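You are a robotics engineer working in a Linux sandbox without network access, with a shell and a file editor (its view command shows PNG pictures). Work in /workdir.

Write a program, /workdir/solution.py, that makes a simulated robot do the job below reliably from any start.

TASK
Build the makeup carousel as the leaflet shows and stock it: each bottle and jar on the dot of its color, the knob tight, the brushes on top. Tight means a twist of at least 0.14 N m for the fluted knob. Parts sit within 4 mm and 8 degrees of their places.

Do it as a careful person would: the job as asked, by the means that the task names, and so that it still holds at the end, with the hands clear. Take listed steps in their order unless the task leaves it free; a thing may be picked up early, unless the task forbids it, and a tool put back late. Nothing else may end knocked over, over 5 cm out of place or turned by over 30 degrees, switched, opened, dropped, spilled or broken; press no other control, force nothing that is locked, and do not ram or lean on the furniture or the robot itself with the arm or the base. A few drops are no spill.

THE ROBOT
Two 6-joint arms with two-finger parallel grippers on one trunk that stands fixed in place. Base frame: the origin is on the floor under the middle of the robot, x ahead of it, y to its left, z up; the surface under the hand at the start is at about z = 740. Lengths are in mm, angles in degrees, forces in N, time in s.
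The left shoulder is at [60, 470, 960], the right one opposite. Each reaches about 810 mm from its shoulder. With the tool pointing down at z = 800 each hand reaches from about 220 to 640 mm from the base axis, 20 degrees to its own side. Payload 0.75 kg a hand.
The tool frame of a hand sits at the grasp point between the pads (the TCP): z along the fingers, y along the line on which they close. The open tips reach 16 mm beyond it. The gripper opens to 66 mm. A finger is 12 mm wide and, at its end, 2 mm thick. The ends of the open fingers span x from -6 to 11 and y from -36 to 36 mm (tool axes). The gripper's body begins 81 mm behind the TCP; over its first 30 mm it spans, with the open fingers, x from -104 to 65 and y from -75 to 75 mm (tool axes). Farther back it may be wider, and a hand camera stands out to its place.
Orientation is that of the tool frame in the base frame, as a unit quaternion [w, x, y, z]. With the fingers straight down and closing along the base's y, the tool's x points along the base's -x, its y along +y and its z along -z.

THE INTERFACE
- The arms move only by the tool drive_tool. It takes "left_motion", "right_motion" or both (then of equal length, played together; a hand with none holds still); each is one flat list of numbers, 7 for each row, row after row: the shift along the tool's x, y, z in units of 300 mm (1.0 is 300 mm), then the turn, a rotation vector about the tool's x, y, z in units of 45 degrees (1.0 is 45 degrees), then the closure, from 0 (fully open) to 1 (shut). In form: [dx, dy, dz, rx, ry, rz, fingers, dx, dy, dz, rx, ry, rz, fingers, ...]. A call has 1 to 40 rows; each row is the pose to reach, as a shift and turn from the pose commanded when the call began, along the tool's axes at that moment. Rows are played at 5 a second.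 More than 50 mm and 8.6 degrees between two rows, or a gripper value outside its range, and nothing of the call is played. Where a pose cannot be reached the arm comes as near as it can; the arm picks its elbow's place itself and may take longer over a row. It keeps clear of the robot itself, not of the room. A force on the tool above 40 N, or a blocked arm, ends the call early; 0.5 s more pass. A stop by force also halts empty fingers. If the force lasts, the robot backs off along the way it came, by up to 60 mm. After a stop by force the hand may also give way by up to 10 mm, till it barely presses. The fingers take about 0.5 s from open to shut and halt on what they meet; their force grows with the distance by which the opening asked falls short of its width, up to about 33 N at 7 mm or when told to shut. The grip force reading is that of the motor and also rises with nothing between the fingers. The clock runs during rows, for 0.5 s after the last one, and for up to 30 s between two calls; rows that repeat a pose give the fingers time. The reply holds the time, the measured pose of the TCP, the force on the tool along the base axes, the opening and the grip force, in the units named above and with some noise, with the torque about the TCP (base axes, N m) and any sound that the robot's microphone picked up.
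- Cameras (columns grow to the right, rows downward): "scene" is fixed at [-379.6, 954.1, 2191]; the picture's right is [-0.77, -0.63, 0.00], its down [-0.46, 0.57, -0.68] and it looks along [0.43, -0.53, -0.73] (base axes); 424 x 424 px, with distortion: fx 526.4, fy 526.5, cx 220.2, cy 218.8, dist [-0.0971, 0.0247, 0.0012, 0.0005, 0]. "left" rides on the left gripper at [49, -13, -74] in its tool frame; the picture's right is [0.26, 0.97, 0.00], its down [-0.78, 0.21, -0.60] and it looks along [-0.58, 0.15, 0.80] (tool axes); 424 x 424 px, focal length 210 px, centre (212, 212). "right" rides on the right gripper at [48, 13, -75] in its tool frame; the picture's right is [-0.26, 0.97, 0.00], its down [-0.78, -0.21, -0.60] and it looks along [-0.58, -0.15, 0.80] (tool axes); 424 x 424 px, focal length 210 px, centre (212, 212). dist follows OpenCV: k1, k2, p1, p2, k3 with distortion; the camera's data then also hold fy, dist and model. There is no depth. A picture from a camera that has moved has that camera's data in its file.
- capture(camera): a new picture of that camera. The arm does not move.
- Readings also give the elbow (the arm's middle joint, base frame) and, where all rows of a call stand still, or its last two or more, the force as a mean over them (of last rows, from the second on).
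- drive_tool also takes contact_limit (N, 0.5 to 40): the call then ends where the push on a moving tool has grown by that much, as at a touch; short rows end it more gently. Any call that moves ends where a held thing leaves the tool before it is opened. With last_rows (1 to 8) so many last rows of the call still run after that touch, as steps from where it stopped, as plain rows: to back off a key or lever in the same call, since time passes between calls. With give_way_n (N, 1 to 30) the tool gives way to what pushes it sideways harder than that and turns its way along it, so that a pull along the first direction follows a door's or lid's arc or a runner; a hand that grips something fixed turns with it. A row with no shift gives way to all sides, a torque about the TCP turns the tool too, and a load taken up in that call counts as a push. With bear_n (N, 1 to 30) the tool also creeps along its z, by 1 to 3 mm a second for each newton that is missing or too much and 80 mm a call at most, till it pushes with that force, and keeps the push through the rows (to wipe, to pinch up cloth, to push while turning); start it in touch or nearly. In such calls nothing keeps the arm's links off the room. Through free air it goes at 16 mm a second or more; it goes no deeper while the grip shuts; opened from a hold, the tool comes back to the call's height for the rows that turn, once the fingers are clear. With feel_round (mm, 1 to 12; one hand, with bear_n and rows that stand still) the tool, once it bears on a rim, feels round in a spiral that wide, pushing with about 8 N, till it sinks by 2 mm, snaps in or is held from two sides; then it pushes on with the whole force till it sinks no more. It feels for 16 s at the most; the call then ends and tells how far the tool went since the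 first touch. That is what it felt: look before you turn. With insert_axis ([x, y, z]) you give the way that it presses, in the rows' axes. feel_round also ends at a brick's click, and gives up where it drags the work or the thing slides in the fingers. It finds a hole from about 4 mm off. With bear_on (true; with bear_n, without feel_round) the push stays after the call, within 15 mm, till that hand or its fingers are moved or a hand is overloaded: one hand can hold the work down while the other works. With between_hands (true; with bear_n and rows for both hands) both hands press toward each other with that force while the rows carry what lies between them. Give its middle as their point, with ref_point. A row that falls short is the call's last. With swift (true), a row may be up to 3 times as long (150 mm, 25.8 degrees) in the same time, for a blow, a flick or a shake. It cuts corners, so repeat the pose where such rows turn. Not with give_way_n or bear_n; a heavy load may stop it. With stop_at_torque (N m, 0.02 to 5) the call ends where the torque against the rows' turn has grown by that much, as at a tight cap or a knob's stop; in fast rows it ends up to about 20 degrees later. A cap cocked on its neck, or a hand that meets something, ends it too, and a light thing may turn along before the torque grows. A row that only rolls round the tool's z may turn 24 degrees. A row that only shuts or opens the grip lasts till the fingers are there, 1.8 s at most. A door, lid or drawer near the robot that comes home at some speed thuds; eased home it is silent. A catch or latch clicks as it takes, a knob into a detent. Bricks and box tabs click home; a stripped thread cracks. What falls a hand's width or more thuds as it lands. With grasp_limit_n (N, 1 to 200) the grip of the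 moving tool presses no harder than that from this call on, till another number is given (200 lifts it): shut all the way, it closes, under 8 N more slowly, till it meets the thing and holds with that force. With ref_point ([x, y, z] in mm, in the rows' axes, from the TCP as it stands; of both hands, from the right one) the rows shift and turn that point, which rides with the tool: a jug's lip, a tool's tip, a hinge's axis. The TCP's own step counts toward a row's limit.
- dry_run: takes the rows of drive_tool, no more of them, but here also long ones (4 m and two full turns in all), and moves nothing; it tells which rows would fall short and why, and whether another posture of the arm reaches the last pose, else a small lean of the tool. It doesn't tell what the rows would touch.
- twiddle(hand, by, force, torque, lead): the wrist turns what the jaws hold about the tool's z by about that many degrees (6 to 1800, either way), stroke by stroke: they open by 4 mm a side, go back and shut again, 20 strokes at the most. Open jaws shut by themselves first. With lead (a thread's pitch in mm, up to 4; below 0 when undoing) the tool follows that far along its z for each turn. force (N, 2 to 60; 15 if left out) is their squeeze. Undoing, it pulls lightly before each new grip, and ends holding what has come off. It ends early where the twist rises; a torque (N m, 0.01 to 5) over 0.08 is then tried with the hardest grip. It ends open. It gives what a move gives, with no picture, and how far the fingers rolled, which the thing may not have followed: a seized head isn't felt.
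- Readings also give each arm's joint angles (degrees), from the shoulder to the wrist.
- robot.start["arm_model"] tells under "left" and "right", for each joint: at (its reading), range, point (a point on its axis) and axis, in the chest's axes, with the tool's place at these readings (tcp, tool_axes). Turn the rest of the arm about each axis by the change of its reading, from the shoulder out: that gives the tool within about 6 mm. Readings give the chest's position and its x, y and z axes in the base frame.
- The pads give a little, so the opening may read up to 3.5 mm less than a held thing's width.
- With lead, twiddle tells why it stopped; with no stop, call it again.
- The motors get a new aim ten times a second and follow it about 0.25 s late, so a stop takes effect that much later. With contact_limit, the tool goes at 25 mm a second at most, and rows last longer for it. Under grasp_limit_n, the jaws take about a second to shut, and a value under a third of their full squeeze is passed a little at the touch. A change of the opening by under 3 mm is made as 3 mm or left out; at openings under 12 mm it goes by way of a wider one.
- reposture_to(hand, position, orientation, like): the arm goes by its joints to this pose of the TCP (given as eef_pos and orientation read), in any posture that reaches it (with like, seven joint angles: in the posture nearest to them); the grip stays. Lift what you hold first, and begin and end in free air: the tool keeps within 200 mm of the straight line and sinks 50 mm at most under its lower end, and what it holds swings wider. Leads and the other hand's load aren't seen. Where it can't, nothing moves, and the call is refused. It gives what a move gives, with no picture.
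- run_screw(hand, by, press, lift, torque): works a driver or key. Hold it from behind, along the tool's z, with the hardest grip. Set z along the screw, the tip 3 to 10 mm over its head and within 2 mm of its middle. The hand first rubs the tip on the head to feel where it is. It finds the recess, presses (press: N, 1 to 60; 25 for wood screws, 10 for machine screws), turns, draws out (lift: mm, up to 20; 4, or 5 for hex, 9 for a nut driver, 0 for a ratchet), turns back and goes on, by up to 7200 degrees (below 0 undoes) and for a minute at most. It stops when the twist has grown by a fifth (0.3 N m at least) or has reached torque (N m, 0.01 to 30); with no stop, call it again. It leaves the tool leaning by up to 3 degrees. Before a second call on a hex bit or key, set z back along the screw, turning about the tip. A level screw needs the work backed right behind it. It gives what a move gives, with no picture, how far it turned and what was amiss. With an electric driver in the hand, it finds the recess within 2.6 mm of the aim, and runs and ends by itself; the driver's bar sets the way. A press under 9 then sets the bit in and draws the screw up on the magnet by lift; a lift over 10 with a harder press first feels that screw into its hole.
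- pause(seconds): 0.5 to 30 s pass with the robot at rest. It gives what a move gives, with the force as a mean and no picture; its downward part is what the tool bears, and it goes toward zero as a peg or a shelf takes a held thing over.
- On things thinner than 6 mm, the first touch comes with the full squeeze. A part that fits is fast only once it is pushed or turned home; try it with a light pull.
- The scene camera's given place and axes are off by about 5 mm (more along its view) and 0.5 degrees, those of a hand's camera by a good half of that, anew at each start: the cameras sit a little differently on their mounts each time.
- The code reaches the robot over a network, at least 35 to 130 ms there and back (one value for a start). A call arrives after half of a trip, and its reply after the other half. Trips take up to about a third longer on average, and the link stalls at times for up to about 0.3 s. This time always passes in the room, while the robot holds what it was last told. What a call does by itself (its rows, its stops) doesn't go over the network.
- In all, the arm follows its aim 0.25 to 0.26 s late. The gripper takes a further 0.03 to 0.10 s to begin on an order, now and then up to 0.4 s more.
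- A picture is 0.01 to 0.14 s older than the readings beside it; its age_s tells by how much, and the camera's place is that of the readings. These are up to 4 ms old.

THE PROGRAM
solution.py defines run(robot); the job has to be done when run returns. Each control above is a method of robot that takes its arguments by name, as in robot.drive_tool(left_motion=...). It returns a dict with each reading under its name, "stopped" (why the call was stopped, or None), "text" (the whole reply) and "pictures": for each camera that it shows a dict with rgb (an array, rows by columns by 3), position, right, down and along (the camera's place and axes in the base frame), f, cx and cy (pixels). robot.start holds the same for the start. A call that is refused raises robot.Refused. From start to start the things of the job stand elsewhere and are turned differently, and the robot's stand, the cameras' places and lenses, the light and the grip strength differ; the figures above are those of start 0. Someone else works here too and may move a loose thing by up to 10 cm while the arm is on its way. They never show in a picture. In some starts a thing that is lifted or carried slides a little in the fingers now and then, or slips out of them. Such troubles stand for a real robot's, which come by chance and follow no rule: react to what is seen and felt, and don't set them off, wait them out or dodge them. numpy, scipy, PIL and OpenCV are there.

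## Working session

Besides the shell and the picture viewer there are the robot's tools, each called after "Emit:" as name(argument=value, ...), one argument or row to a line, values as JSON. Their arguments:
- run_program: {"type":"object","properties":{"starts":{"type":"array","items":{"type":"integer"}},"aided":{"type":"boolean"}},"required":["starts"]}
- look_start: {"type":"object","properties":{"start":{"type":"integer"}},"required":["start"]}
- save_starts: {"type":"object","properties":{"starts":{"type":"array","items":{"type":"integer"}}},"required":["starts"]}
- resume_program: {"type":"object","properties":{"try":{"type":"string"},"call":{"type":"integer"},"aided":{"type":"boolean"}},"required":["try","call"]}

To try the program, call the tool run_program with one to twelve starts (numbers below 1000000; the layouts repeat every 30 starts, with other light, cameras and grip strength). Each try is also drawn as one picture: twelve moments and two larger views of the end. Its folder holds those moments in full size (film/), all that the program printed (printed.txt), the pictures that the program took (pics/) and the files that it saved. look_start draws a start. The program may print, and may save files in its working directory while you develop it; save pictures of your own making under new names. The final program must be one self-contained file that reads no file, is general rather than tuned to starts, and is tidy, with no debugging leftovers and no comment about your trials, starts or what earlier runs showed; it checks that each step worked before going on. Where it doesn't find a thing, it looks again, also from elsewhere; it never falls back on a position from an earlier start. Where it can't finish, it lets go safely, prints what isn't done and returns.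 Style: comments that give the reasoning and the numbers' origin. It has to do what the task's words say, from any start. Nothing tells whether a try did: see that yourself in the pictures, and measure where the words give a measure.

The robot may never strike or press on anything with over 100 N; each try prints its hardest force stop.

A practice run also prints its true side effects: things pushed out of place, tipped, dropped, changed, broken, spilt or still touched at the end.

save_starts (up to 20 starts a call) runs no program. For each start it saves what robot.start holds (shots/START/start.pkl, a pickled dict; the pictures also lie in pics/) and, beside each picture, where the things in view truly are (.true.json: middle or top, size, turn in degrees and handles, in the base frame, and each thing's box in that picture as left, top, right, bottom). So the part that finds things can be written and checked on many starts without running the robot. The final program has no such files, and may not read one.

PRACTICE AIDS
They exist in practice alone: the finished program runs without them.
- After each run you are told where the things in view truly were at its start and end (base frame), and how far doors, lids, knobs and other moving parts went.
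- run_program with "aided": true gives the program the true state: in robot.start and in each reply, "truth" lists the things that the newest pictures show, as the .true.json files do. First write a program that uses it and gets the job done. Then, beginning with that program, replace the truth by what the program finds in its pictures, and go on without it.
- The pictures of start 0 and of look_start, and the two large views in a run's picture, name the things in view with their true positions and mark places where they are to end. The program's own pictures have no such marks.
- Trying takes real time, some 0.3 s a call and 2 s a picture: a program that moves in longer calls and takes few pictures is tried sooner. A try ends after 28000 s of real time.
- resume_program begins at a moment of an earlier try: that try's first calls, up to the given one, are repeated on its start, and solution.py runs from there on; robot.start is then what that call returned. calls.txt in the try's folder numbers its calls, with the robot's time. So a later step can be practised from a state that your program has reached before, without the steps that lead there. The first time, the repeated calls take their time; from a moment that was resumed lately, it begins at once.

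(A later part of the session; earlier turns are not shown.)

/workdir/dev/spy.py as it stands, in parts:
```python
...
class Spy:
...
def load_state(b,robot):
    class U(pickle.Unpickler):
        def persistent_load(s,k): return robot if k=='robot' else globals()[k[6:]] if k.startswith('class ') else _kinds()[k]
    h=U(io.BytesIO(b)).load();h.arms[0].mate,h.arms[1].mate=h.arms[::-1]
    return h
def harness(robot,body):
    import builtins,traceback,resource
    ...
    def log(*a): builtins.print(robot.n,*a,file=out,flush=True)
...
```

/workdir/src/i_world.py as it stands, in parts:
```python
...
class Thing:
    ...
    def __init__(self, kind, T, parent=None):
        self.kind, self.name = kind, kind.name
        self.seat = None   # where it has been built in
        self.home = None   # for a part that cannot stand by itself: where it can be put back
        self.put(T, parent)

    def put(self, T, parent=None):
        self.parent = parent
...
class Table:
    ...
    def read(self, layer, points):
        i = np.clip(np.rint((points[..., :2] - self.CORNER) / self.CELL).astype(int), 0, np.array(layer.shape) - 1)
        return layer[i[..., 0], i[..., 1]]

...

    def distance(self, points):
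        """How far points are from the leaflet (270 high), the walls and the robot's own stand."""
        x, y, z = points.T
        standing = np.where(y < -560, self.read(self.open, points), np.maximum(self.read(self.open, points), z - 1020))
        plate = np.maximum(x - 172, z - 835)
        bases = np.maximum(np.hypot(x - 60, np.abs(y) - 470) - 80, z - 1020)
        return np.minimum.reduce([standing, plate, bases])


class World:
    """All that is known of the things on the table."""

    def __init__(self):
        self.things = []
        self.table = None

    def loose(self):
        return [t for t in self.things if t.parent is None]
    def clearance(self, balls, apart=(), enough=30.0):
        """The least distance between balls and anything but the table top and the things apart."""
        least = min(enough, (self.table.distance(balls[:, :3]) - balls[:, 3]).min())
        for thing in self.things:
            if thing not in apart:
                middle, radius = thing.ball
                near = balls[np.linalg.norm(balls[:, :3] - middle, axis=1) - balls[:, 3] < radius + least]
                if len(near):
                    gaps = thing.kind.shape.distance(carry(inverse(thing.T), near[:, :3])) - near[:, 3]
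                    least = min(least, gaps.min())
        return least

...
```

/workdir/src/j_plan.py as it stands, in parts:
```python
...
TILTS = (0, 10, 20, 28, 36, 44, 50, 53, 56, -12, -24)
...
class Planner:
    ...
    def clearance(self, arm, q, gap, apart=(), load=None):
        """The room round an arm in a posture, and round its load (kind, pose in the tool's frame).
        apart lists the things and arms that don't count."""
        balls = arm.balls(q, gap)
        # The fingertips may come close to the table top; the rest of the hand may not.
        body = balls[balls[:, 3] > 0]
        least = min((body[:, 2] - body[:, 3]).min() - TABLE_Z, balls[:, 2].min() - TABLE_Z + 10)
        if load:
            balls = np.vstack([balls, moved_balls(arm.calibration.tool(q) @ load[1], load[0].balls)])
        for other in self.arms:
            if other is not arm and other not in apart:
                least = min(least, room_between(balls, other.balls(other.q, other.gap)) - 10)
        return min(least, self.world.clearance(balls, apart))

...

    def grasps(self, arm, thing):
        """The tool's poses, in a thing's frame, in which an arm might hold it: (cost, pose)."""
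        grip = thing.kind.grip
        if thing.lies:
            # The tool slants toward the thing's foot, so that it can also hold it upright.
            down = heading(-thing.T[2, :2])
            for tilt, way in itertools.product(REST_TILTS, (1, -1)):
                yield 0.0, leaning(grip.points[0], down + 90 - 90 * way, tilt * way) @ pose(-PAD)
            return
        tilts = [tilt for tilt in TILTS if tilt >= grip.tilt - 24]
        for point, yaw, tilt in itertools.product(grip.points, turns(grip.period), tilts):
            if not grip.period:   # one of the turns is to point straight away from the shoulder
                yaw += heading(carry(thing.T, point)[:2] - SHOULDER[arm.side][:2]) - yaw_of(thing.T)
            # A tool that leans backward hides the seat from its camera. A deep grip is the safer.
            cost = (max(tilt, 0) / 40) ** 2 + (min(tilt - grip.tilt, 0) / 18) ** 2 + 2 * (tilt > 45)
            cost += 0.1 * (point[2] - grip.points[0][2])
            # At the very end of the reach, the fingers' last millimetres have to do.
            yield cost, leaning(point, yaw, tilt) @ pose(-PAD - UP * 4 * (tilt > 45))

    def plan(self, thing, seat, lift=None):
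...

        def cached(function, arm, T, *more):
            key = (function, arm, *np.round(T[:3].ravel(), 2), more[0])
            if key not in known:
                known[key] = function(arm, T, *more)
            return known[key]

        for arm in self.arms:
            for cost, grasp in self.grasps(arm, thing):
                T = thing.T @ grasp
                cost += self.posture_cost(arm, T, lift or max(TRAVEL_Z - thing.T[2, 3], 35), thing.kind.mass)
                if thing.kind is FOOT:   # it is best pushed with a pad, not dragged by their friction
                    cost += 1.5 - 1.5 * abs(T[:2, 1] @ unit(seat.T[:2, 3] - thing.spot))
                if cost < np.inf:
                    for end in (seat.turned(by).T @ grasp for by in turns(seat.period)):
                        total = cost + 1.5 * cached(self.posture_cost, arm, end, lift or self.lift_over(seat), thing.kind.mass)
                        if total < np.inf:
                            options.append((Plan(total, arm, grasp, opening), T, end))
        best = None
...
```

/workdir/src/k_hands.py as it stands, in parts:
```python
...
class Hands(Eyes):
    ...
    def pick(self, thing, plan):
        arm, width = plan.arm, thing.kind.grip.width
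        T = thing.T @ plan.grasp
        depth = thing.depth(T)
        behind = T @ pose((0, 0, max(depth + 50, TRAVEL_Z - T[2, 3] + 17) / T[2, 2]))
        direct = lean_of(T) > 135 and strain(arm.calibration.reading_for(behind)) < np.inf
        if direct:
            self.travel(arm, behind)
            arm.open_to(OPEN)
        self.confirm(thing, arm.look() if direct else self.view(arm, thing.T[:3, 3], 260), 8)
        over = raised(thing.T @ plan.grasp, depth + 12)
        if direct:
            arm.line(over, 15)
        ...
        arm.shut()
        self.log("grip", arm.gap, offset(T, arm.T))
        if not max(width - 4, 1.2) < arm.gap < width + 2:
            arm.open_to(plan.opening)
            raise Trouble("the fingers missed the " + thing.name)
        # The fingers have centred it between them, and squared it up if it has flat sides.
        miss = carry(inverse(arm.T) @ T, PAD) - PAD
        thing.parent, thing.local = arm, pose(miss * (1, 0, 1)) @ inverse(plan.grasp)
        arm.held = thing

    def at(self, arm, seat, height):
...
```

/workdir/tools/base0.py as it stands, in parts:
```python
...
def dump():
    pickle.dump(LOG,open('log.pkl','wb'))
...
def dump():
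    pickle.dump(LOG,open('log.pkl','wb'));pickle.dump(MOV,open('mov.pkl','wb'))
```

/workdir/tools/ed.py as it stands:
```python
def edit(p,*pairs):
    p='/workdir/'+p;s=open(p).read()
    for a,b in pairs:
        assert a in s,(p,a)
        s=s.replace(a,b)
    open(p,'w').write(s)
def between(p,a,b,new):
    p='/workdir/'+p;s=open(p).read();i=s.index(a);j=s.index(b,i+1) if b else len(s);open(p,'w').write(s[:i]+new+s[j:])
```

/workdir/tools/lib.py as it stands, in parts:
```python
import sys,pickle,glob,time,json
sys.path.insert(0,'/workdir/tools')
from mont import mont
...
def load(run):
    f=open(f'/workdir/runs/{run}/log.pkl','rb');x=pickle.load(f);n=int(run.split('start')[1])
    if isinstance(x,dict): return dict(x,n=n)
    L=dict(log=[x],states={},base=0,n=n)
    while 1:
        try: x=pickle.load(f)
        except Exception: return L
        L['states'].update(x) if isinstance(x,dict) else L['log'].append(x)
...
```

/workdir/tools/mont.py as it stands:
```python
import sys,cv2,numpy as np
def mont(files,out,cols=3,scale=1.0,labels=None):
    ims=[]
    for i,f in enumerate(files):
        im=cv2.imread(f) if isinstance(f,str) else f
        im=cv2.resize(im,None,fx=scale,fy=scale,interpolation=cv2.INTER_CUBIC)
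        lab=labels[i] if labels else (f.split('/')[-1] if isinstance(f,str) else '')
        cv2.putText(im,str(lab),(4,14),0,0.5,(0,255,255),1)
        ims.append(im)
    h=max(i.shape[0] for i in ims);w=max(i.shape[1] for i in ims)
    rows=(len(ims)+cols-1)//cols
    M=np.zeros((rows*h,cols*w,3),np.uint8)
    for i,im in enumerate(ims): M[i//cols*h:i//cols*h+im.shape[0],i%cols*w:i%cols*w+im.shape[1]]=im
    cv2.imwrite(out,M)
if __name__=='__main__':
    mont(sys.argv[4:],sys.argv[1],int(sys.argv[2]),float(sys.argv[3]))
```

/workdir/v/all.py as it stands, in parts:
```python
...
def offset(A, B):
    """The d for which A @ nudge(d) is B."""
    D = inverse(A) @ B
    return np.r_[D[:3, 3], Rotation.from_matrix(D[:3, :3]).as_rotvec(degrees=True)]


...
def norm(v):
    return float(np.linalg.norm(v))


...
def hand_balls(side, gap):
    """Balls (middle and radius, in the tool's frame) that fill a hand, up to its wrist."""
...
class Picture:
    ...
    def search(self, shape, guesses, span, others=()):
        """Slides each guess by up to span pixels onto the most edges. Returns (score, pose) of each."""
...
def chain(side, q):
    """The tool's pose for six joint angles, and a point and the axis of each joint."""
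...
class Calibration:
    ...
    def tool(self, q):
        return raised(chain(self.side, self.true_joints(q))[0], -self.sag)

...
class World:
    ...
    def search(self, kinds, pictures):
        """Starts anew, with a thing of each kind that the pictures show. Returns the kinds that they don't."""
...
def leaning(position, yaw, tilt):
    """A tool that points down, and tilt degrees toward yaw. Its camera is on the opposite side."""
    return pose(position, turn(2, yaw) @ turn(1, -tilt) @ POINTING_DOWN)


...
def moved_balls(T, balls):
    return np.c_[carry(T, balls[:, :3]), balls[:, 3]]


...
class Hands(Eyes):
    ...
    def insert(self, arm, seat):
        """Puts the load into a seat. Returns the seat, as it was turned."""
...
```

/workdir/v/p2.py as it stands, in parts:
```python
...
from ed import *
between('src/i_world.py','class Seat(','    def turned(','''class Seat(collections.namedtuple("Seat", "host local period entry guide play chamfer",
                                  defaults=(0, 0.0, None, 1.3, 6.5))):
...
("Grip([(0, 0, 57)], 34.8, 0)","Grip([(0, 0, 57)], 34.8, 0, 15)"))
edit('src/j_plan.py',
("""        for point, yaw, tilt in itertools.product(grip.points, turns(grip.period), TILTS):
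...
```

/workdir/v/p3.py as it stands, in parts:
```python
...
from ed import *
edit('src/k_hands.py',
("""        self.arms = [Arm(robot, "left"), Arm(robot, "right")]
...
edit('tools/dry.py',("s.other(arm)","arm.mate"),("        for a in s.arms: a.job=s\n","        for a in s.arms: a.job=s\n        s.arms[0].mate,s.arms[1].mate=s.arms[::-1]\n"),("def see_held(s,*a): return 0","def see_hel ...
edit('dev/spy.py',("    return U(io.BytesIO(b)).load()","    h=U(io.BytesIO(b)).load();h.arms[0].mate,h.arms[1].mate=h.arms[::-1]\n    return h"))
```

```bash
cd /workdir; cat > v/e5.py <<'E'
import sys,re;sys.path.insert(0,'/workdir/tools')
from lib import *
P=pickle.load(open('runs/036_start25/probe.pkl','rb'))
print(collections.Counter(re.sub(r'[\d.]+','N',re.sub(r'row [\d, ]+\(','(',p[4]))[:150] for p in P).most_common(8))
D=[]
for x,y,yaw,tilt,t in P:
    m=re.search(r'\(row (\d+): ([^;]*); short by ([\d.]+)',t)
    if m and "body" in m[2]: z=940-10*(int(m[1])-1)+min(float(m[3]),10);D.append((x,y,yaw,tilt,z,int(m[1])))
    elif not m: D.append((x,y,yaw,tilt,0,0))
D=np.array(D);pickle.dump(D,open('v/probe.pkl','wb'))
def parts(T):
    b=moved_balls(T,hand_balls('left',56));x,y,z,r=b.T
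    plate=np.maximum(x-172,z-835)-r;base=np.maximum(np.hypot(x-60,y-470)-80,z-1020)-r
    return plate.min(),plate.argmin(),base.min(),base.argmin(),len(b)
print(len(D),(D[:,4]>0).sum())
for d in sorted(D[D[:,4]>0],key=lambda d:d[1])[::3]:
    print(d.round(),np.round(parts(leaning((d[0],d[1],d[4]),d[2],d[3]))))
E
python3 v/e5.py
```

```text
[("left hand would fall short: (row N: the arm would meet the robot's body; short by N mm and N degrees; no clear posture reaches the last pose from here", 382), ('every row is in reach', 177), ('left hand would fall short: (row N: joint N at its end (N is at the shoulder); short by N mm and N degrees; no clear posture reaches the last pose fro', 3), ("left hand would fall short: (row N: the arm would meet the robot's body; short by N mm and N degrees; another posture of the arm reaches the last pose", 3)]
562 385
[222. 250. -22.  28. 810.  15.] [ -1.  86.  81. 112. 113.]
[212. 255.  68.  10. 835.  12.] [  0.  18. 121. 109. 113.]
[212. 256. -94. -12. 830.  13.] [ -1.  71. 130. 107. 113.]
[ 202.  260. -148.    0.  829.   13.] [ -0.  71.  95.  96. 113.]
[192. 262.   3. -24. 825.  13.] [  5.   2. 115.  46. 113.]
[ 204.  265. -132.   28.  844.   11.] [  1.  55.  85.  96. 113.]
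[205. 268.  97.   0. 848.  11.] [  0.   7.  69. 109. 113.]
[196. 270. -82.  20. 850.  11.] [ -3.  48.  65. 112. 113.]
[224. 271. -90.  10. 806.  15.] [ -0.  82. 104. 107. 113.]
[216. 275.  58.   0. 824.  13.] [  1.  26.  95. 102. 113.]
[238. 277.   0.  10. 773.  18.] [ -9. 107. 110. 102. 113.]
[213. 280. -66. -12. 830.  13.] [  1.  66. 110. 107. 113.]
[ 215.  283. -131.    0.  819.   14.] [  3.  75.  85.  96. 113.]
[191. 287.  40.  20. 850.  11.] [ -2.   6.  72. 102. 113.]
[202. 289. -70. -12. 849.  11.] [ -1.  50.  95. 107. 113.]
[ 210.  291. -125.   20.  827.   13.] [  0.  71.  69.  96. 113.]
[221. 294. -54.   0. 810.  15.] [  2.  78.  88. 107. 113.]
[198. 297.  34.  28. 840.  12.] [ -1.  18.  63. 102. 113.]
[197. 299.  67.  10. 850.  11.] [ -3.   2.  78. 102. 113.]
[186. 303.  64. -24. 850.  11.] [ -2.   1.  41. 102. 113.]
[205. 307. -92. -12. 847.  11.] [ -0.  59.  88. 107. 113.]
[ 210.  308. -131.  -12.  830.   13.] [  1.  71.  66.  96. 113.]
[ 196.  311. -129.   20.  850.   11.] [ -0.  49.  47.  96. 113.]
[185. 314.  59.  20. 850.  11.] [ -3.   0.  61. 102. 113.]
[ 213.  320. -143.   20.  790.   17.] [  1. 104.  64.  96. 113.]
[206. 323.  57.   0. 848.  11.] [  1.  10.  50. 102. 113.]
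[194. 325.  87. -12. 850.  11.] [ -2.   1.  30. 109. 113.]
[198. 328.  23.  10. 836.  12.] [  2.  18.  38. 102. 113.]
[212. 328.  -4.   0. 763.  19.] [ -8. 107.  75. 102. 113.]
[ 235.  332. -111.   28.  764.   19.] [  2.  96.  57.  96. 113.]
[228. 338. 104. -12. 808.  15.] [  3.  39.  31. 109. 113.]
[209. 340.   2.   0. 763.  19.] [ -8. 107.  62. 102. 113.]
[219. 341.  79. -24. 810.  15.] [ -1.  30.  37. 102. 113.]
[204. 342. -15.   0. 806.  15.] [  3.  82.  58. 107. 113.]
[207. 344.  49.  20. 840.  12.] [  0.  18.  37. 102. 113.]
[235. 346. -90. -24. 774.  18.] [ -8.  96.  89.  94. 113.]
[205. 350. -47. -24. 845.  11.] [  1.  54.  74. 107. 113.]
[222. 353. -19.   0. 763.  19.] [ -8. 107.  58. 107. 113.]
[ 240.  355. -111.  -24.  800.   16.] [ -6. 104.  68.  96. 113.]
[189. 363. -97.  10. 850.  11.] [ -3.  48.  12.  96. 113.]
[228. 365. 105.  20. 790.  17.] [ -6. 103.  61. 109. 113.]
[201. 370.   2.   0. 790.  17.] [  3. 105.  43. 102. 113.]
[ 228.  373. -137.    0.  790.   17.] [ -2. 104.  38.  96. 113.]
[251. 376. 127. -24. 850.  11.] [ 29.  31.   2. 109. 113.]
[222. 377. -96.  20. 830.  13.] [  7.  74.  21.  96. 113.]
[233. 383.  68.   0. 790.  17.] [ -3. 105.  35. 102. 113.]
[245. 384.  81.  10. 765.  19.] [ -8. 102.  54. 102. 113.]
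[ 197.  387. -121.   10.  850.   11.] [ -1.  49.   2.  96. 113.]
[ 217.  390. -101.   28.  840.   12.] [  6.  70.  11.  96. 113.]
[231. 393.  68. -24. 765.  19.] [ -3. 102.  31. 102. 113.]
[ 222.  394. -104.   28.  823.   13.] [  6.  82.  17.  96. 113.]
[213. 396.  75.  28. 837.  12.] [  1.  22.  29. 102. 113.]
[216. 397.  93.   0. 825.  13.] [  2.  26.  22. 102. 113.]
[204. 399.  59. -12. 849.  11.] [ -0.   2.   6. 102. 113.]
[ 189.  405. -100.  -24.  888.    7.] [ 36.  49.   7.  94. 113.]
[215. 406.  51.  20. 850.  11.] [ 10.  18.   4. 102. 113.]
[192. 407.  18.   0. 857.  10.] [  5.   2.  13. 102. 113.]
[ 250.  410. -108.  -12.  768.   19.] [ -4.  96.  41.  96. 113.]
[ 196.  413. -111.  -12.  878.    8.] [ 26.  49.  -8.  96. 113.]
[201. 416. -38. -24. 847.  11.] [ -1.  50.  35. 107. 113.]
[ 233.  418. -139.    0.  764.   19.] [  1.  95.  34.  96. 113.]
[188. 420.  50.  28. 904.   5.] [ 51.   0. -28. 102. 113.]
[226. 428. 115.   0. 810.  15.] [  2.  35.  20. 109. 113.]
[ 191.  430. -111.  -12.  900.    6.] [ 48.   1. -22.  96. 113.]
[212. 434. -37. -12. 808.  15.] [  3.  82.  22. 107. 113.]
[241. 437.  53.  10. 798.  16.] [  3. 105.  25. 102. 113.]
[193. 439. -56. -24. 897.   6.] [ 45.   1.  19. 107. 113.]
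[214. 440.  26.   0. 820.  14.] [  8.  30.  28. 102. 113.]
[ 230.  443. -115.  -24.  847.   11.] [ 17.  75.   8.  96. 113.]
[192. 444.  24.   0. 870.   9.] [ 18.   0.   9. 102. 113.]
[ 192.  446. -114.   20.  900.    6.] [ 47.   0.  -8.  96. 113.]
[245. 447. -61.  10. 794.  16.] [  5. 106.  31.  96. 113.]
[227. 449.  88. -12. 830.  13.] [ 10.  26.   9. 102. 113.]
[245. 452. -62.  28. 834.  12.] [ 16.  82.  15.  96. 113.]
[239. 454. -54.  20. 830.  13.] [ 15.  82.  17.  96. 113.]
[202. 460.  82.   0. 878.   8.] [ 26.   0. -16. 102. 113.]
[225. 462.  64. -24. 808.  15.] [  4.  34.  30.  46. 113.]
[228. 465. 137.   0. 817.  14.] [  9.  35.   5. 109. 113.]
[231. 468.  -1.   0. 786.  17.] [ 15. 107.  22. 107. 113.]
[219. 474. 137. -12. 848.  11.] [ 15.  23.  -3. 109. 113.]
[ 257.  477. -118.  -24.  799.   16.] [ 10. 104.  28.  96. 113.]
[214. 485.  58.  10. 868.   9.] [ 15.   2.   0. 102. 113.]
[238. 490.  88.   0. 814.  14.] [ 13.  34.  21. 102. 113.]
[211. 493. -66.  28. 886.   7.] [ 33.  48. -12.  96. 113.]
[245. 495. -80.  28. 810.  15.] [  3. 106.  31.  96. 113.]
[239. 499.  94. -24. 810.  15.] [  2. 103.  31. 102. 113.]
[253. 502. -53.  28. 829.  13.] [ 17.  86.  25.  96. 113.]
[229. 507.  10.   0. 790.  17.] [ 19. 107.  23. 107. 113.]
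[ 217.  509. -107.    0.  857.   10.] [ 11.  59.  14.  96. 113.]
[204. 510.  95.  28. 884.   7.] [ 31.   0. -11. 102. 113.]
[211. 514. 114.  28. 854.  10.] [  5.   3.  13. 102. 113.]
[221. 516.  96.  20. 836.  12.] [  8.  26.   7. 102. 113.]
[216. 518. -61.   0. 856.  10.] [ 10.  58.   6.  96. 113.]
[185. 521. 126.  28. 914.   4.] [ 61.   0.  -1. 103. 113.]
[226. 522.  41.  10. 806.  15.] [  3.  38.  25. 112. 113.]
[237. 526.  80.   0. 809.  15.] [ 10.  38.  35. 102. 113.]
[246. 529. 105.   0. 764.  19.] [ -3. 102.  37. 102. 113.]
[220. 529. -64. -24. 813.  14.] [  3.  78.  22.  96. 113.]
[ 220.  533. -121.    0.  820.   14.] [  4.  79.   4. 108. 113.]
[ 241.  535. -136.    0.  804.   15.] [ 10. 104.  11. 108. 113.]
[228. 539.  61. -24. 766.  19.] [  0. 102.  71.  30. 113.]
[217. 543.  99. -12. 829.  13.] [  3.  27.  26. 102. 113.]
[194. 549. -26.   0. 870.   9.] [ 18.  48.  10.  96. 113.]
[188. 551. -67. -24. 888.   7.] [ 36.  49.  -9.  96. 113.]
[248. 553. -58.  10. 767.  19.] [ -2.  96.  46.  96. 113.]
[211. 555.  75.  20. 865.   9.] [ 12.   0.  12. 102. 113.]
[ 209.  557. -101.    0.  840.   12.] [  1.  63.  18. 108. 113.]
[190. 566. -64.  10. 860.  10.] [  7.  48.   9.  96. 113.]
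[246. 568.  75.  28. 804.  15.] [  2. 105.  40. 102. 113.]
[228. 570. 123.  10. 790.  17.] [ -3. 103.  38. 102. 113.]
[220. 572.  81.   0. 820.  14.] [  2.  26.  50. 102. 113.]
[203. 577.   7.  10. 825.  13.] [  8.  30.  20. 107. 113.]
[188. 581. -99. -12. 855.  10.] [  3.  49.  -4. 108. 113.]
[232. 590. -68.  20. 810.  15.] [  3.  86.  64.  96. 113.]
[205. 594. 126.  10. 840.  12.] [ -0.  15.  31. 102. 113.]
[ 185.  596. -103.   10.  855.   10.] [  2.  48.  19. 108. 113.]
[215. 599.  42.   0. 788.  17.] [-10. 105.  53. 107. 113.]
[198. 602. -51.   0. 855.  10.] [  3.  48.  32.  96. 113.]
[187. 609.  13.  20. 825.  13.] [ -6.  22.  20. 112. 113.]
[228. 612. -54.   0. 799.  16.] [  1.  86.  62.  96. 113.]
[212. 613.  -6.  28. 816.  14.] [  4.  84.  38.  96. 113.]
[212. 615. 127.  20. 824.  13.] [  3.  23.  50. 102. 113.]
[209. 619. 104.  10. 838.  12.] [  1.  15.  54. 102. 113.]
[209. 623.  -8.   0. 790.  17.] [  5. 106.  68.  96. 113.]
[212. 625.  89.   0. 804.  15.] [ -9.  30.  80. 102. 113.]
[219. 628. -41.  28. 824.  13.] [ -1.  78.  66.  96. 113.]
[228. 633. 145.   0. 788.  17.] [  1. 103.  76. 102. 113.]
[236. 635. 128.   0. 767.  19.] [ -4. 102.  82. 102. 113.]
[ 239.  640. -105.  -24.  770.   19.] [-12.  96.  41. 108. 113.]
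```

```bash
cd /workdir; cat > v/e6.py <<'E'
import sys,re;sys.path.insert(0,'/workdir/tools')
from lib import *
D=pickle.load(open('v/probe.pkl','rb'));hb=hand_balls('left',56)
B=np.array([moved_balls(leaning((d[0],d[1],d[4] or 770),d[2],d[3]),hb) for d in D]);hit=D[:,4]>0
near=np.abs(D[:,1]-470)<130
x,y,z,r=np.moveaxis(B,-1,0);rho=np.hypot(x-60,y-470)
res=[]
for Rt,Rf,Zf in itertools.product((70,75,80,85,90,95),range(100,135,3),range(850,915,5)):
    c=(np.minimum.reduce([np.maximum(x-172,z-835),np.maximum(rho-Rt,z-1020),np.maximum(rho-Rf,z-Zf)])-r).min(1)
    a=c[hit&near];b=c[~hit&near]
    res.append(((np.maximum(a-2,0)**2).sum()*5+(np.minimum(a,0)**2).sum()*.2+(np.minimum(b,0)**2).sum()*.2,Rt,Rf,Zf,a.max().round(),np.percentile(a,[5,50,95]).round(),b.min().round()))
for t in sorted(res,key=lambda t:t[0])[:8]: print(t)
_,Rt,Rf,Zf,*_=min(res,key=lambda t:t[0])
c=(np.minimum.reduce([np.maximum(x-172,z-835),np.maximum(rho-Rt,z-1020),np.maximum(rho-Rf,z-Zf)])-r).min(1)
for i in np.argsort(-c*hit)[:12]: print(D[i].round(),c[i].round())
E
python3 v/e6.py
```

```text
(np.float64(1850.258556357947), 70, 106, 895, np.float64(9.0), array([-9., -2.,  4.]), np.float64(-5.0))
(np.float64(1936.1137273074844), 70, 109, 895, np.float64(6.0), array([-11.,  -3.,   3.]), np.float64(-5.0))
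(np.float64(2078.585220650305), 70, 106, 900, np.float64(9.0), array([-12.,  -3.,   3.]), np.float64(-5.0))
(np.float64(2089.9085411444566), 75, 106, 895, np.float64(9.0), array([-10.,  -2.,   4.]), np.float64(-5.0))
(np.float64(2148.003314235011), 75, 109, 895, np.float64(6.0), array([-11.,  -3.,   3.]), np.float64(-5.0))
(np.float64(2334.121934072084), 75, 106, 900, np.float64(9.0), array([-12.,  -3.,   3.]), np.float64(-5.0))
(np.float64(2334.5414376624817), 70, 109, 900, np.float64(6.0), array([-13.,  -4.,   2.]), np.float64(-5.0))
(np.float64(2368.1112646580214), 70, 103, 900, np.float64(10.0), array([-9., -1.,  4.]), np.float64(-5.0))
[237. 526.  80.   0. 809.  15.] 9.0
[226. 529.  31.   0. 789.  17.] 6.0
[186. 493.  52. -24. 917.   4.] 5.0
[245. 447. -61.  10. 794.  16.] 5.0
[200. 464.   6.   0. 837.  12.] 5.0
[203. 527.   2.   0. 836.  12.] 5.0
[192. 262.   3. -24. 825.  13.] 5.0
[209. 623.  -8.   0. 790.  17.] 5.0
[228. 465. 137.   0. 817.  14.] 4.0
[229. 551. -37.   0. 789.  17.] 4.0
[225. 462.  64. -24. 808.  15.] 4.0
[251. 376. 127. -24. 850.  11.] 4.0
```

```bash
cd /workdir; cat > v/p4.py <<'E'
import sys,re;sys.path.insert(0,'/workdir/tools')
from ed import *
between('src/i_world.py','    def distance(self, points):','class World:','''    def distance(self, points):
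        """How far points are from the walls and the leaflet, which is 270 mm high."""
        apart = self.read(self.open, points)
        return np.where(points[:, 1] < -560, apart, np.maximum(apart, points[:, 2] - 1020))


def room_to_stand(balls):
    """How far balls are from the robot's plate, and from the wide foot and the tower of each arm.
    The sizes are those at which dry_run finds the way barred."""
    x, y, z, radius = balls.T
    off_axis = np.hypot(x - 60, np.abs(y) - 470)
    parts = ((x - 172, z - 835), (off_axis - 109, z - 895), (off_axis - 76, z - 1020))
    return (np.max(parts, 1) - radius).min()


''')
edit('src/i_world.py',
("least = min(enough, (self.table.distance(balls[:, :3]) - balls[:, 3]).min())","least = min(enough, room_to_stand(balls), (self.table.distance(balls[:, :3]) - balls[:, 3]).min())"),
("""        self.put(T, parent)

    def put(""","""        self.tried = []    # the tool's poses in which it could not be taken
        self.put(T, parent)

    def put("""))
edit('src/j_plan.py',
("""        if load:
            balls = np.vstack([balls, moved_balls(arm.calibration.tool(q)""","""        # The robot keeps clear of itself by its readings, not by where the hand truly is.
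        least = min(least, room_to_stand(moved_balls(chain(arm.side, q)[0], hand_balls(arm.side, round(gap)))))
        if load:
            balls = np.vstack([balls, moved_balls(arm.calibration.tool(q)"""),
("def grasps(self, arm, thing):","def grasps(self, arm, thing, seat):"),
("tilts = [tilt for tilt in TILTS if tilt >= grip.tilt - 24]","tilts = [tilt for tilt in TILTS if tilt >= grip.tilt - 24 or seat.host is None]"),
("""            for cost, grasp in self.grasps(arm, thing):
                T = thing.T @ grasp
""","""            for cost, grasp in self.grasps(arm, thing, seat):
                T = thing.T @ grasp
                cost += sum(3 * np.exp(-(norm(offset(T, tried)) / 22) ** 2) for tried in thing.tried)
"""),
("""            cost = (max(tilt, 0) / 40) ** 2 + (min(tilt - grip.tilt, 0) / 18) ** 2 + 2 * (tilt > 45)
""","""            cost = (max(tilt, 0) / 40) ** 2 + (min(tilt - grip.tilt * bool(seat.host), 0) / 18) ** 2 + 2 * (tilt > 45)
"""))
edit('src/k_hands.py',
("""        depth = thing.depth(T)
        behind""","""        thing.tried.append(T)
        depth = thing.depth(T)
        behind"""),
("        arm.held = thing\n","        arm.held, thing.tried = thing, []\n"))
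edit('dev/spy.py',("h.arms[0].mate,h.arms[1].mate=h.arms[::-1]\n","h.arms[0].mate,h.arms[1].mate=h.arms[::-1]\n    for t in h.world.things: t.tried=getattr(t,'tried',[])\n"))
E
python3 v/p4.py; cd tools; (python3 dry.py $(seq 0 2 29) > ../v/dryA.txt 2>&1 &); python3 dry.py $(seq 1 2 29) > ../v/dryB.txt 2>&1; sleep 15; cat ../v/dryA.txt ../v/dryB.txt | sort -n | sed -E 's/ \[[0-9]+ [01]\.[0-9]+\]//g'
```

```text
0 [611, 528] >jar:r0 >col:r0 >kno:r0 rin:r1 tur:l1 jar:r1 jar:r1 lac:r0 lac:r0 per:r0 fou:r0 fou:r0 col:r0 div:r3 div:r3 div:r1 div:r1 dec:r0 kno:r0 bru:l1 bru:l0 bru:r0 bru:l0 3155 30  
1 [575, 541] >lac:l0 >jar:r0 >kno:l0 rin:l2 tur:l0 jar:r1 jar:l1 lac:r0 lac:l0 per:r0 fou:r0 fou:r0 col:l1 div:r3 div:r3 div:r2 div:r0 dec:r0 kno:l0 bru:l2 bru:l0 bru:l0 bru:l0 3261 30  
2 [573, 522] >lac:r0 >fou:r0 >rin:l0 rin:l2 tur:l0 jar:r1 jar:r1 lac:r0 lac:r0 per:r0 fou:r0 fou:r0 col:l0 div:r3 div:r3 div:r1 div:r1 dec:r0 kno:r0 bru:l0 bru:l0 bru:l0 bru:l0 2858 24  
3 [573, 522] >jar:r0 >jar:r0 >fou:r0 rin:r2 tur:l0 jar:r1 jar:r1 lac:r0 lac:r0 per:r0 fou:r0 fou:r0 col:l1 div:r3 div:r3 div:r1 div:r0 dec:r0 kno:r0 bru:l1 bru:l0 bru:l0 bru:l0 3351 31  
4 [573, 522] >jar:l0 >kno:r0 rin:r1 tur:l0 jar:r1 jar:l1 lac:r0 lac:r0 per:r0 fou:r0 fou:r0 col:l0 div:r3 div:r3 div:r1 div:r1 dec:r0 kno:r0 bru:l0 bru:l0 bru:l0 bru:l0 3085 27  
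5 [594, 544] >lac:r0 >jar:r0 >kno:l0 rin:l2 tur:l1 jar:r1 jar:r1 lac:r0 lac:r0 per:r0 fou:r0 fou:r1 col:l0 div:r3 div:r3 div:r3 div:r2 dec:r0 kno:l0 bru:l2 bru:l1 bru:l1 bru:l0 3047 28  
6 [587, 519] >lac:r0 >jar:r0 >fou:r0 rin:r1 tur:l1 jar:r0 jar:r1 lac:r0 lac:r0 per:r0 fou:r0 fou:r0 col:r0 div:r3 div:r3 div:r1 div:r1 dec:r0 kno:r1 bru:l1 bru:l1 bru:l0 bru:l0 3004 28  
7 [568, 516] >jar:r0 >bru:l0 rin:r1 tur:l0 jar:r1 jar:r1 lac:r0 lac:r0 per:r0 fou:r0 fou:l0 col:l0 div:r3 div:r3 div:r1 div:r1 dec:r0 kno:r0 bru:l0 bru:l0 bru:l0 bru:l0 3027 27  
8 [597, 530] >per:r0 >lac:r1 >lac:l0 >rin:r0 >kno:r0 rin:r1 tur:l1 jar:r1 jar:r1 lac:r0 lac:l1 per:r0 fou:r0 fou:r0 col:l0 div:r3 div:r3 div:r2 div:r1 dec:r0 kno:r0 bru:l1 bru:l0 bru:l0 bru:l0 3411 27  
9 [573, 522] >jar:r0 >rin:r0 rin:r2 tur:l0 jar:r1 jar:r1 lac:r0 lac:r0 per:r0 fou:r0 fou:l0 col:l0 div:r3 div:r3 div:r1 div:r1 dec:r1 kno:l0 bru:l0 bru:l0 bru:l0 bru:l0 2923 25  
10 [573, 522] >lac:r0 >jar:l0 >rin:r0 >kno:r0 rin:r2 tur:l0 jar:r1 jar:l1 lac:r0 lac:l1 per:r0 fou:r0 fou:r0 col:l0 div:r3 div:r3 div:r1 div:r1 dec:r0 kno:r0 bru:l0 bru:l0 bru:l0 bru:l0 3391 26  
11 [532, 532] >bru:l0 >rin:l0 >kno:r0 rin:l1 tur:l0 jar:r0 jar:l2 lac:r0 lac:r0 per:r0 fou:r0 fou:l0 col:l0 div:r3 div:r3 div:r1 div:r1 dec:r0 kno:r0 bru:l0 bru:l0 bru:l0 bru:l0 3156 31  
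12 [550, 515] >lac:r0 >rin:r0 >col:l0 rin:r1 tur:l0 jar:r1 jar:r1 lac:r0 lac:r0 per:r0 fou:r0 fou:r0 col:l0 div:r3 div:r3 div:r1 div:r1 dec:r0 kno:r0 bru:l0 bru:l0 bru:l0 bru:l0 3090 29  
13 [586, 499] >jar:r0 >fou:l0 >rin:r0 rin:r1 tur:l1 jar:r0 jar:l2 lac:r0 lac:l0 per:r0 fou:r0 fou:l1 col:l0 div:r3 div:r3 div:r1 div:r1 dec:r0 kno:l0 bru:l1 bru:l0 bru:l0 bru:l0 3190 27  
14 [582, 513] >lac:r0 >fou:l0 >rin:r0 rin:r2 tur:l0 jar:r1 jar:l3 lac:r0 lac:r0 per:r0 fou:r0 fou:l0 col:l0 div:r3 div:r3 div:r1 div:r1 dec:r0 kno:l0 bru:l0 bru:l0 bru:l0 bru:l0 3157 28  
15 [524, 541] >per:l0 >kno:l0 rin:r2 tur:l0 jar:r1 jar:r1 lac:r0 lac:r0 per:l0 fou:r0 fou:r0 col:l0 div:r4 div:r3 div:r2 div:r2 dec:r0 kno:l0 bru:l0 bru:l0 bru:l0 bru:l0 3065 31  
16 [575, 541] >jar:r0 >jar:l0 >rin:r0 >kno:r0 rin:r1 tur:l0 jar:r1 jar:l1 lac:r0 lac:r0 per:r0 fou:l0 fou:r0 col:l0 div:r3 div:r3 div:r2 div:r0 dec:r1 kno:r0 bru:l0 bru:l0 bru:l0 bru:l0 3428 33  
17 [555, 520] >dec:r0 >lac:r0 >fou:r0 rin:l2 tur:l0 jar:r2 jar:r1 lac:r0 lac:r0 per:r0 fou:l0 fou:r0 col:l0 div:r3 div:r3 div:r1 div:r1 dec:r0 kno:l0 bru:l1 bru:l0 bru:l0 bru:l0 3013 34  
18 [559, 525] >jar:l0 >bru:l0 rin:r1 tur:l0 jar:l1 jar:r1 lac:r0 lac:r0 per:r0 fou:r0 fou:r0 col:l0 div:r3 div:r3 div:r1 div:r1 dec:r0 kno:r0 bru:l0 bru:l0 bru:l0 bru:l0 3047 27  
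19 [555, 520] >jar:l0 >rin:r0 >kno:r0 rin:r1 tur:l0 jar:r1 jar:l1 lac:r0 lac:r0 per:r0 fou:r0 fou:l0 col:l0 div:r3 div:r3 div:r2 div:r1 dec:r0 kno:r0 bru:l0 bru:l0 bru:l0 bru:l0 3145 27  
20 [577, 508] >fou:r0 >fou:r0 >rin:l0 rin:l2 tur:l0 jar:r1 jar:l3 lac:r0 lac:r0 per:r0 fou:r0 fou:r0 col:l0 div:r3 div:r3 div:r1 div:r1 dec:r0 kno:l0 bru:l0 bru:l0 bru:l0 bru:l0 3100 25  
21 [555, 520] >per:r0 >lac:r0 >rin:l0 >kno:l0 rin:l2 tur:l0 jar:r0 jar:l2 lac:r0 lac:r0 per:r0 fou:r0 fou:r0 col:l0 div:r3 div:r3 div:r1 div:r1 dec:r1 kno:l0 bru:l0 bru:l0 bru:l0 bru:l0 3298 27  
22 [573, 522] >lac:r0 >jar:l0 >rin:r0 >kno:r0 rin:r1 tur:l0 jar:r1 jar:l2 lac:r0 lac:r1 per:r0 fou:r0 fou:r0 col:l0 div:r3 div:r3 div:r1 div:r1 dec:r1 kno:r0 bru:l0 bru:l0 bru:l0 bru:l0 3364 25  
23 [582, 513] >lac:r0 >fou:l0 >bru:r0 >rin:r0 >kno:r0 rin:r2 tur:l0 jar:r0 jar:r1 lac:r0 lac:r0 per:r0 fou:r0 fou:l1 col:l0 div:r3 div:r3 div:r1 div:r1 dec:r0 kno:r0 bru:l1 bru:l0 bru:l0 bru:r0 3359 28  
24 [611, 528] >dec:r0 >kno:r0 rin:r1 tur:l1 jar:r1 jar:r1 lac:r0 lac:r0 per:r1 fou:r0 fou:l2 col:l1 div:r3 div:r3 div:r1 div:r1 dec:r0 kno:r0 bru:l2 bru:l1 bru:l1 bru:l0 2999 36  
25 [573, 522] >lac:r0 >lac:r0 >fou:r0 >fou:r0 rin:r2 tur:l0 jar:r0 jar:r1 lac:r0 lac:r0 per:r0 fou:r0 fou:r0 col:l0 div:r3 div:r3 div:r1 div:r1 dec:r0 kno:r0 bru:l2 bru:l2 bru:l1 bru:l0 3150 29  
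26 [590, 485] >per:r0 >lac:l0 >rin:r0 rin:r1 tur:l1 jar:r1 >jar:r9 jar:r1 lac:r0 lac:l1 per:r0 fou:r0 fou:r0 col:l0 div:r3 div:r3 div:r1 div:r1 dec:r0 kno:r0 bru:l1 bru:l0 bru:l0 bru:l0 3196 30  
27 [541, 524] >per:l0 >jar:r0 >bru:l0 >rin:r0 rin:r2 tur:l0 jar:r1 jar:r1 lac:r0 lac:r0 per:l0 fou:r0 fou:r0 col:l0 div:r3 div:r3 div:r1 div:r1 dec:r0 kno:l0 bru:l2 bru:l0 bru:l0 bru:l0 3464 30  
28 [582, 513] >lac:r0 >jar:r0 >fou:r0 >rin:l0 rin:l2 tur:l0 jar:r0 jar:r1 lac:r0 lac:r0 per:r0 fou:r0 fou:r0 col:l0 div:r3 div:r3 div:r1 div:r1 dec:r1 kno:r0 bru:l1 bru:l0 bru:l0 bru:l0 3178 28  
29 [573, 522] >lac:l0 >col:l0 rin:r1 tur:l0 jar:r1 jar:r2 lac:r0 lac:l0 per:r0 fou:r0 fou:r0 col:l0 div:r3 div:r3 div:r1 div:r1 dec:r0 kno:r0 bru:l0 bru:l0 bru:l0 bru:l0 3028 28  
```

```bash
cd /workdir; cat > tools/stats.py <<'E'
import sys,glob,re,collections
import numpy as np
agg=collections.defaultdict(list)
for f in sorted(sum((glob.glob(f'/workdir/runs/{a}*/log.txt') for a in sys.argv[1:]),[])):
    out=[];cur=None
    for l in open(f):
        w=l.split()
        if len(w)<2: continue
        if w[1]=='plan': cur=[w[2] if w[3] in('left','right') else w[3],0,0,0];out.append(cur)
        if w[1]=='stow': cur=None
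        if cur:
            if w[1]=='lie': cur[1]+=1
            if w[1]=='slid?': cur[2]+=1
            if w[1]=='after': cur[3]+=1
    print(f.split('/')[3],' '.join('%s%d%s%s'%(c[0][:3],c[1]-1,'s%d'%c[2] if c[2] else '','a%d'%c[3] if c[3]!=1 else '') for c in out))
    for c in out: agg[c[0]].append(c[1]-1)
print({k:(round(float(np.mean(v)),1),max(v)) for k,v in agg.items()})
E
python3 tools/stats.py 034; python3 tools/stats.py 035
```

```text
034_start15 rin1 tur-1a0 tur2 jar1a2 jar2s1 lac1 lac1 per1 fou1 fou1 col2 div2s1 div2s1 div5s6a0 div1s1 div29a0 div3 dec1 kno1 bru1 bru1 bru1 bru1s3a7
034_start17 rin1 tur1 jar1 jar2 lac1 lac1 per1 fou1 fou2 col1 div1s1 div1 div1s1 div1s4 dec1 kno1 bru5s15a4 bru1 bru2 bru1s2a5
034_start20 rin2s1 tur1 jar1 jar1 lac1 lac1 per2 fou2 fou1 col2 div1s1 div1s1 div1s1 div1s1 dec1 kno1 bru1 bru1 bru1 bru1s1a6
034_start22 rin-1a0 rin1 tur1 jar1 jar1 lac1 lac1 per3 fou1 fou2 col1 div2 div1 div1 div3 dec2 kno1 bru1 bru1 bru1 bru1s2a6
034_start27 rin1 tur2 jar1 jar1 lac1 lac1 per9 fou5 fou1 col1 div2 div1 div1 div1s1 dec1 kno1 bru1s5a0 bru1 bru1a2 bru1 bru1s2a7
034_start3 rin1 tur2 jar1 jar1 lac1 lac1 per1 fou2 fou1 col2 div1 div1 div1 div1 dec1 kno1 bru1 bru1 bru1 bru1s2a8
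034_start34 rin1 tur2 jar1 jar1 lac1 lac1 per1 fou3 fou1 col1 div2 div1s1 div1 div1 dec2 kno1 bru1 bru1 bru2 bru1a6
034_start9 rin1 tur1 jar4 jar1 lac1 lac1 per1 fou1 fou2 col1 div1s1 div2 div1s1 div3s3 dec2 kno-1a0 kno1 bru1 bru1s1 bru2 bru2s4a8
{'ring': (0.9, 2), 'turntable': (1.2, 2), 'jar': (1.3, 4), 'lacquer': (1.0, 1), 'perfume': (2.4, 9), 'foundation': (1.7, 5), 'column': (1.4, 2), 'divider': (2.3, 29), 'deck': (1.4, 2), 'knob': (0.8, 1), 'brush': (1.2, 5)}
035_start13 rin1 tur-1a0 tur1s1 jar1 jar1 lac1 lac1 per1 fou2 fou1 col2 div1s2 div1 div1 div1s2 dec1 kno1 bru1 bru1 bru1a2 bru1a6
035_start14 rin1 tur3 jar1 jar4 lac1 lac1 per1 fou2 fou1 col1 div1s1 div1 div2s1 div1 dec1 kno1 bru2 bru1 bru2 bru1a8
035_start16 rin1 tur2 jar1 jar1s1 lac1 lac1 per1 fou2 fou1 col1 div1s1 div2 div1 div2 dec1 kno2 bru1 bru1 bru1 bru1a7
035_start18 rin1 tur1 jar1 jar1 lac1 lac1 per3 fou1 fou1 col1 div1s1 div1 div1 div1s1 dec-1a0 dec1 kno1 bru3 bru1 bru1 bru2s1a8
035_start19 rin1 tur3 jar1 jar2s1 lac2 lac1 per1 fou1 fou1 col1 div1 div1s1 div1s1 div1s3 dec1 kno1 bru1 bru1 bru1a3 bru1s2a8
035_start21 rin1 tur2 jar1 jar1 lac1 lac1 per1 fou1 fou1 col1 div1 div1 div1 div1 dec1 kno1 bru1 bru1 bru2 bru1a8
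035_start23 rin1 tur2 jar1 jar1 lac1 lac1 per2 fou1 fou1 col1 div1s1 div1 div1s1 div1s1 dec1s1 kno1 bru1 bru1 bru1 bru1s2a9
035_start25 rin1s1 tur10 jar2 jar1 lac1 lac1 per1 fou2 fou1 col1 div2 div1s1 div1s1 div1s1 dec1 kno1 bru-1a0 bru-1a0 bru-1a0 bru-1a0 bru-1a0 bru-1a0 bru-1a0
035_start5 rin1 tur7s1 jar1 jar1a4 lac1 lac1 per1 fou1 fou1 col1 div1s1 div1s1 div1 div1 dec1 kno1 bru1s1 bru1 bru1 bru1a10
035_start7 rin-1a0 rin-1a0 rin1 tur2 jar1 jar1 lac1 lac1 per1 fou1 fou2 col1 div1s1 div1s2 div1 div2 dec1 kno1 bru1 bru1 bru1 bru1a8
{'ring': (0.7, 1), 'turntable': (2.9, 10), 'jar': (1.2, 4), 'lacquer': (1.1, 2), 'perfume': (1.3, 3), 'foundation': (1.2, 2), 'column': (1.1, 2), 'divider': (1.1, 2), 'deck': (0.8, 1), 'knob': (1.1, 2), 'brush': (0.8, 3)}
```

```bash
cd /workdir; for r in 25 5; do awk '/MARK glide/,/MARK turntable1/' runs/035_start$r/log.txt | sed -E 's/ +/ /g; s/\[ /[/g; s/([0-9]\.[0-9])[0-9]( |\])/\1\2/g' | cut -c1-100; done
```

```text
183 MARK glide ring1 445 48 249
183 plan turntable left 0.4 10
189 spot foot [-0.3 -1.5 -0.1 -0. ] 0.9 0.93
193 spot turntable [-0.3 -0.1 0.3 0.0] 0.9 0.78
195 spot turntable [-0.4 0.4 0.2 -0.0] 0.9 0.49
200 grip 23.5 [0.7 0.0 -0.1 -0.0 0.5 0.0]
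205 held left [-0.1 0.2 -0.4 0.1 -0.5 -0.0] 0.8 0.25
205 spot foot [0. -0. 0. -0.] 0.0 0.0
211 held left [0. 0.0 -0.0 0.0 0.0 0.0] 0.8 0.25
211 lie [0.4 1.2 22.9 0.0 -0.2 0.0] 0.0 [-4.2, 6.6, 7.6]
213 held left [-0. 0.0 -0.0 -0.0 0.2 0.0] 0.8 0.25
213 lie [0.5 1.3 22.7 0.2 0.2 -0.1] 0.0 [-4.2, 4.8, 12.9]
215 held left [0.0 -0.0 0. -0.0 0.0 0.0] 0.8 0.25
215 spot foot [-0. -0. 0. -0.] 0.0 0.0
220 held left [-0. 0.0 -0.0 -0.1 0.4 0.0] 0.8 0.25
220 lie [0.8 1.9 23.3 -0.2 0.1 -0.4] 0.0 [-0.1, 0.7, 11.9]
222 held left [-0.0 -0.0 -0.0 0.0 -0.0 0.0] 0.8 0.25
222 spot foot [-0. 0. 0. -0.] 0.0 0.0
226 held left [-0. 0.0 0. -0.0 0.0 -0. ] 0.8 0.25
226 lie [2.0 1.3 24.1 0.2 -0.1 0.0] 0.0 [-8.6, 15.8, 5.4]
228 held left [0. -0.0 0.0 -0.0 0.0 -0. ] 0.8 0.25
228 spot foot [-0. 0. 0. -0.] 0.0 0.0
233 held left [0. 0.0 -0. 0.0 0.0 0.0] 0.8 0.25
233 lie [0.1 3.7 25.0 0.5 0.0 -0.2] 0.0 [-1.1, -1.2, 10.6]
235 held left [-0. -0.0 -0.0 0. 0.0 -0.0] 0.8 0.25
235 spot foot [0. 0. 0. 0.] 0.0 0.0
238 held left [-0. 0.0 0.0 -0.0 0.0 0.0] 0.8 0.25
238 lie [0.8 0.9 22.7 0.5 -0.3 -0.1] 0.0 [-2.6, 3.7, 7.4]
240 held left [-0. -0. 0.0 -0.0 0.0 0.0] 0.8 0.25
240 lie [0.8 1. 22.5 0.5 -0.1 -0.0] 0.0 [-1.9, 3.5, 12.9]
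242 held left [0.0 -0.0 -0. -0.0 0.0 0. ] 0.8 0.25
242 spot foot [-0. 0. 0. 0.] 0.0 0.0
247 held left [-0.0 0.0 -0.0 -0.2 1.8 0.1] 0.8 0.24
247 lie [0.8 3.2 24.0 -1.4 0.2 -0.3] 0.0 [0.2, -0.4, 12.2]
249 held left [0. -0.0 -0.0 0. 0.0 -0. ] 0.8 0.24
249 spot foot [0. 0. 0. 0.] 0.0 0.0
254 held left [0. -0. -0.0 0.0 -0.0 0. ] 0.8 0.24
254 lie [-0.6 -0.5 21.1 0.2 -0.5 -0.0] 0.0 [0.5, 0.0, 2.2]
256 held left [0. 0. 0.0 -0. 0.0 -0. ] 0.8 0.24
256 lie [-0.7 -0.4 16.0 0.6 -0.4 -0.1] 0.0 [1.3, -1.8, 1.0]
257 lowered 6 [-0.6 -0.4 9.9 0.0 -0.4 0.0] [-4.4, 8.7, 0.0]
258 lowered 0 [-0.0 0.5 1.5 0.2 -0.2 0. ] [-7.9, 16.3, 1.6]
259 lowered -2 [-0.1 0.4 0.5 0.0 -0.0 0.0] [-6.1, 12.6, -0.3]
261 held left [-0. -0.0 0.0 -0. 0. -0. ] 0.8 0.24
261 lie [-0.0 0.4 0.6 0.0 -0.0 0.0] 0.0 [-1.1, 1.3, -2.6]
264 spot foot [0. 0. 0. 0.] 0.0 0.0
264 after [0.1 0.4 0.0 0.0 0.1 0.0] 0.9 0.46
264 MARK turntable1 567 49 249
156 MARK glide ring1 384 41 249
156 plan turntable left 0.6 20
159 spot foot [0.2 -0.0 -0.0 0. ] 0.9 0.95
162 spot turntable [-0.2 -0.2 -0.1 0.0] 0.9 0.76
164 spot turntable [-0.5 0.6 -0.2 -0.0] 0.9 0.41
170 grip 23.6 [-1.0 0.0 0.1 -0.2 -0.1 0.1]
176 held left [0.3 0.1 0.1 0.3 0.1 -0.0] 0.8 0.19
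176 spot foot [0. 0. 0. -0.] 0.0 0.0
182 held left [-0.0 0. 0. -0.2 0.6 0.1] 0.8 0.19
182 lie [0.6 1.3 22.8 -0.1 0.3 -0.2] 0.0 [-1.4, 1.7, 7.7]
184 held left [-0.0 -0.0 0.0 -0.2 0.8 0.1] 0.8 0.19
184 lie [0.3 0.8 21.7 -1.0 0.6 -0.0] 0.0 [-5.5, 9.7, 10.3]
186 held left [-0.0 -0.0 0. -0.0 0.2 0.0] 0.8 0.19
186 spot foot [0. 0. 0. -0.] 0.0 0.0
191 held left [0. 0.0 -0.0 0.0 0.1 0.0] 0.8 0.19
191 lie [-0.0 1. 22.0 0.0 0.1 -0.0] 0.0 [-0.7, -0.5, 7.4]
193 held left [0.2 -0.0 0.3 -0.1 1.0 -0.0] 0.3 0.19
193 slid? [-0.1 -0.0 -0.1 0.0 4.4 -0.0] 0.8 0.18
193 lie [0.3 0.7 21.4 -3.7 0.0 -0.3] 0.0 [-2.1, 1.9, 9.8]
195 held left [-0.0 0.0 -0.0 -0.0 0.7 0.1 ] 0.8 0.19
195 spot foot [-0. -0. 0. -0.] 0.0 0.0
197 held left [-0.0 0.0 -0.1 -0.0 2.1 0.1 ] 0.8 0.18
197 lie [0.1 1.2 22.0 -1.5 0.2 -0.7] 0.0 [-0.2, -2.4, 8.1]
199 held left [-0.0 -0.0 -0.1 -0.1 1.2 0.0] 0.8 0.18
199 lie [0.1 0.7 21.3 -2.8 -0. -0.2] 0.0 [-3.8, 5.1, 7.8]
201 held left [-0.0 -0.0 -0.0 0. 0.0 -0.0] 0.8 0.18
201 spot foot [0. -0. 0. -0.] 0.0 0.0
203 held left [-0.0 0.0 -0.0 0.0 0.8 0. ] 0.8 0.18
203 lie [-0.8 -0.1 18.1 -0.3 0.1 -0.2] 0.0 [-3.5, 8.0, 1.5]
204 lowered 8 [0.1 0. 9.9 0.0 0.0 -0.1] [-0.6, 0.4, 1.6]
205 lowered 0 [-0.0 0.9 1.6 0.2 0.1 0.1] [-4.8, 8.6, 1.4]
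206 lowered -2 [0.1 0.9 0.4 0.1 -0.1 0.1] [-1.1, -0.9, 6.0]
208 held left [-0. 0.0 0.0 -0.0 0.2 -0.0] 0.8 0.18
208 lie [-0.0 0.8 0.6 -0.0 -0.0 0.1] 0.0 [-0.2, 0.9, -1.3]
211 spot foot [0. 0. 0. 0.] 0.0 0.0
211 after [0.0 0.7 0.7 -0.0 -0.1 0.2] 0.9 0.4
211 MARK turntable1 486 47 249
```

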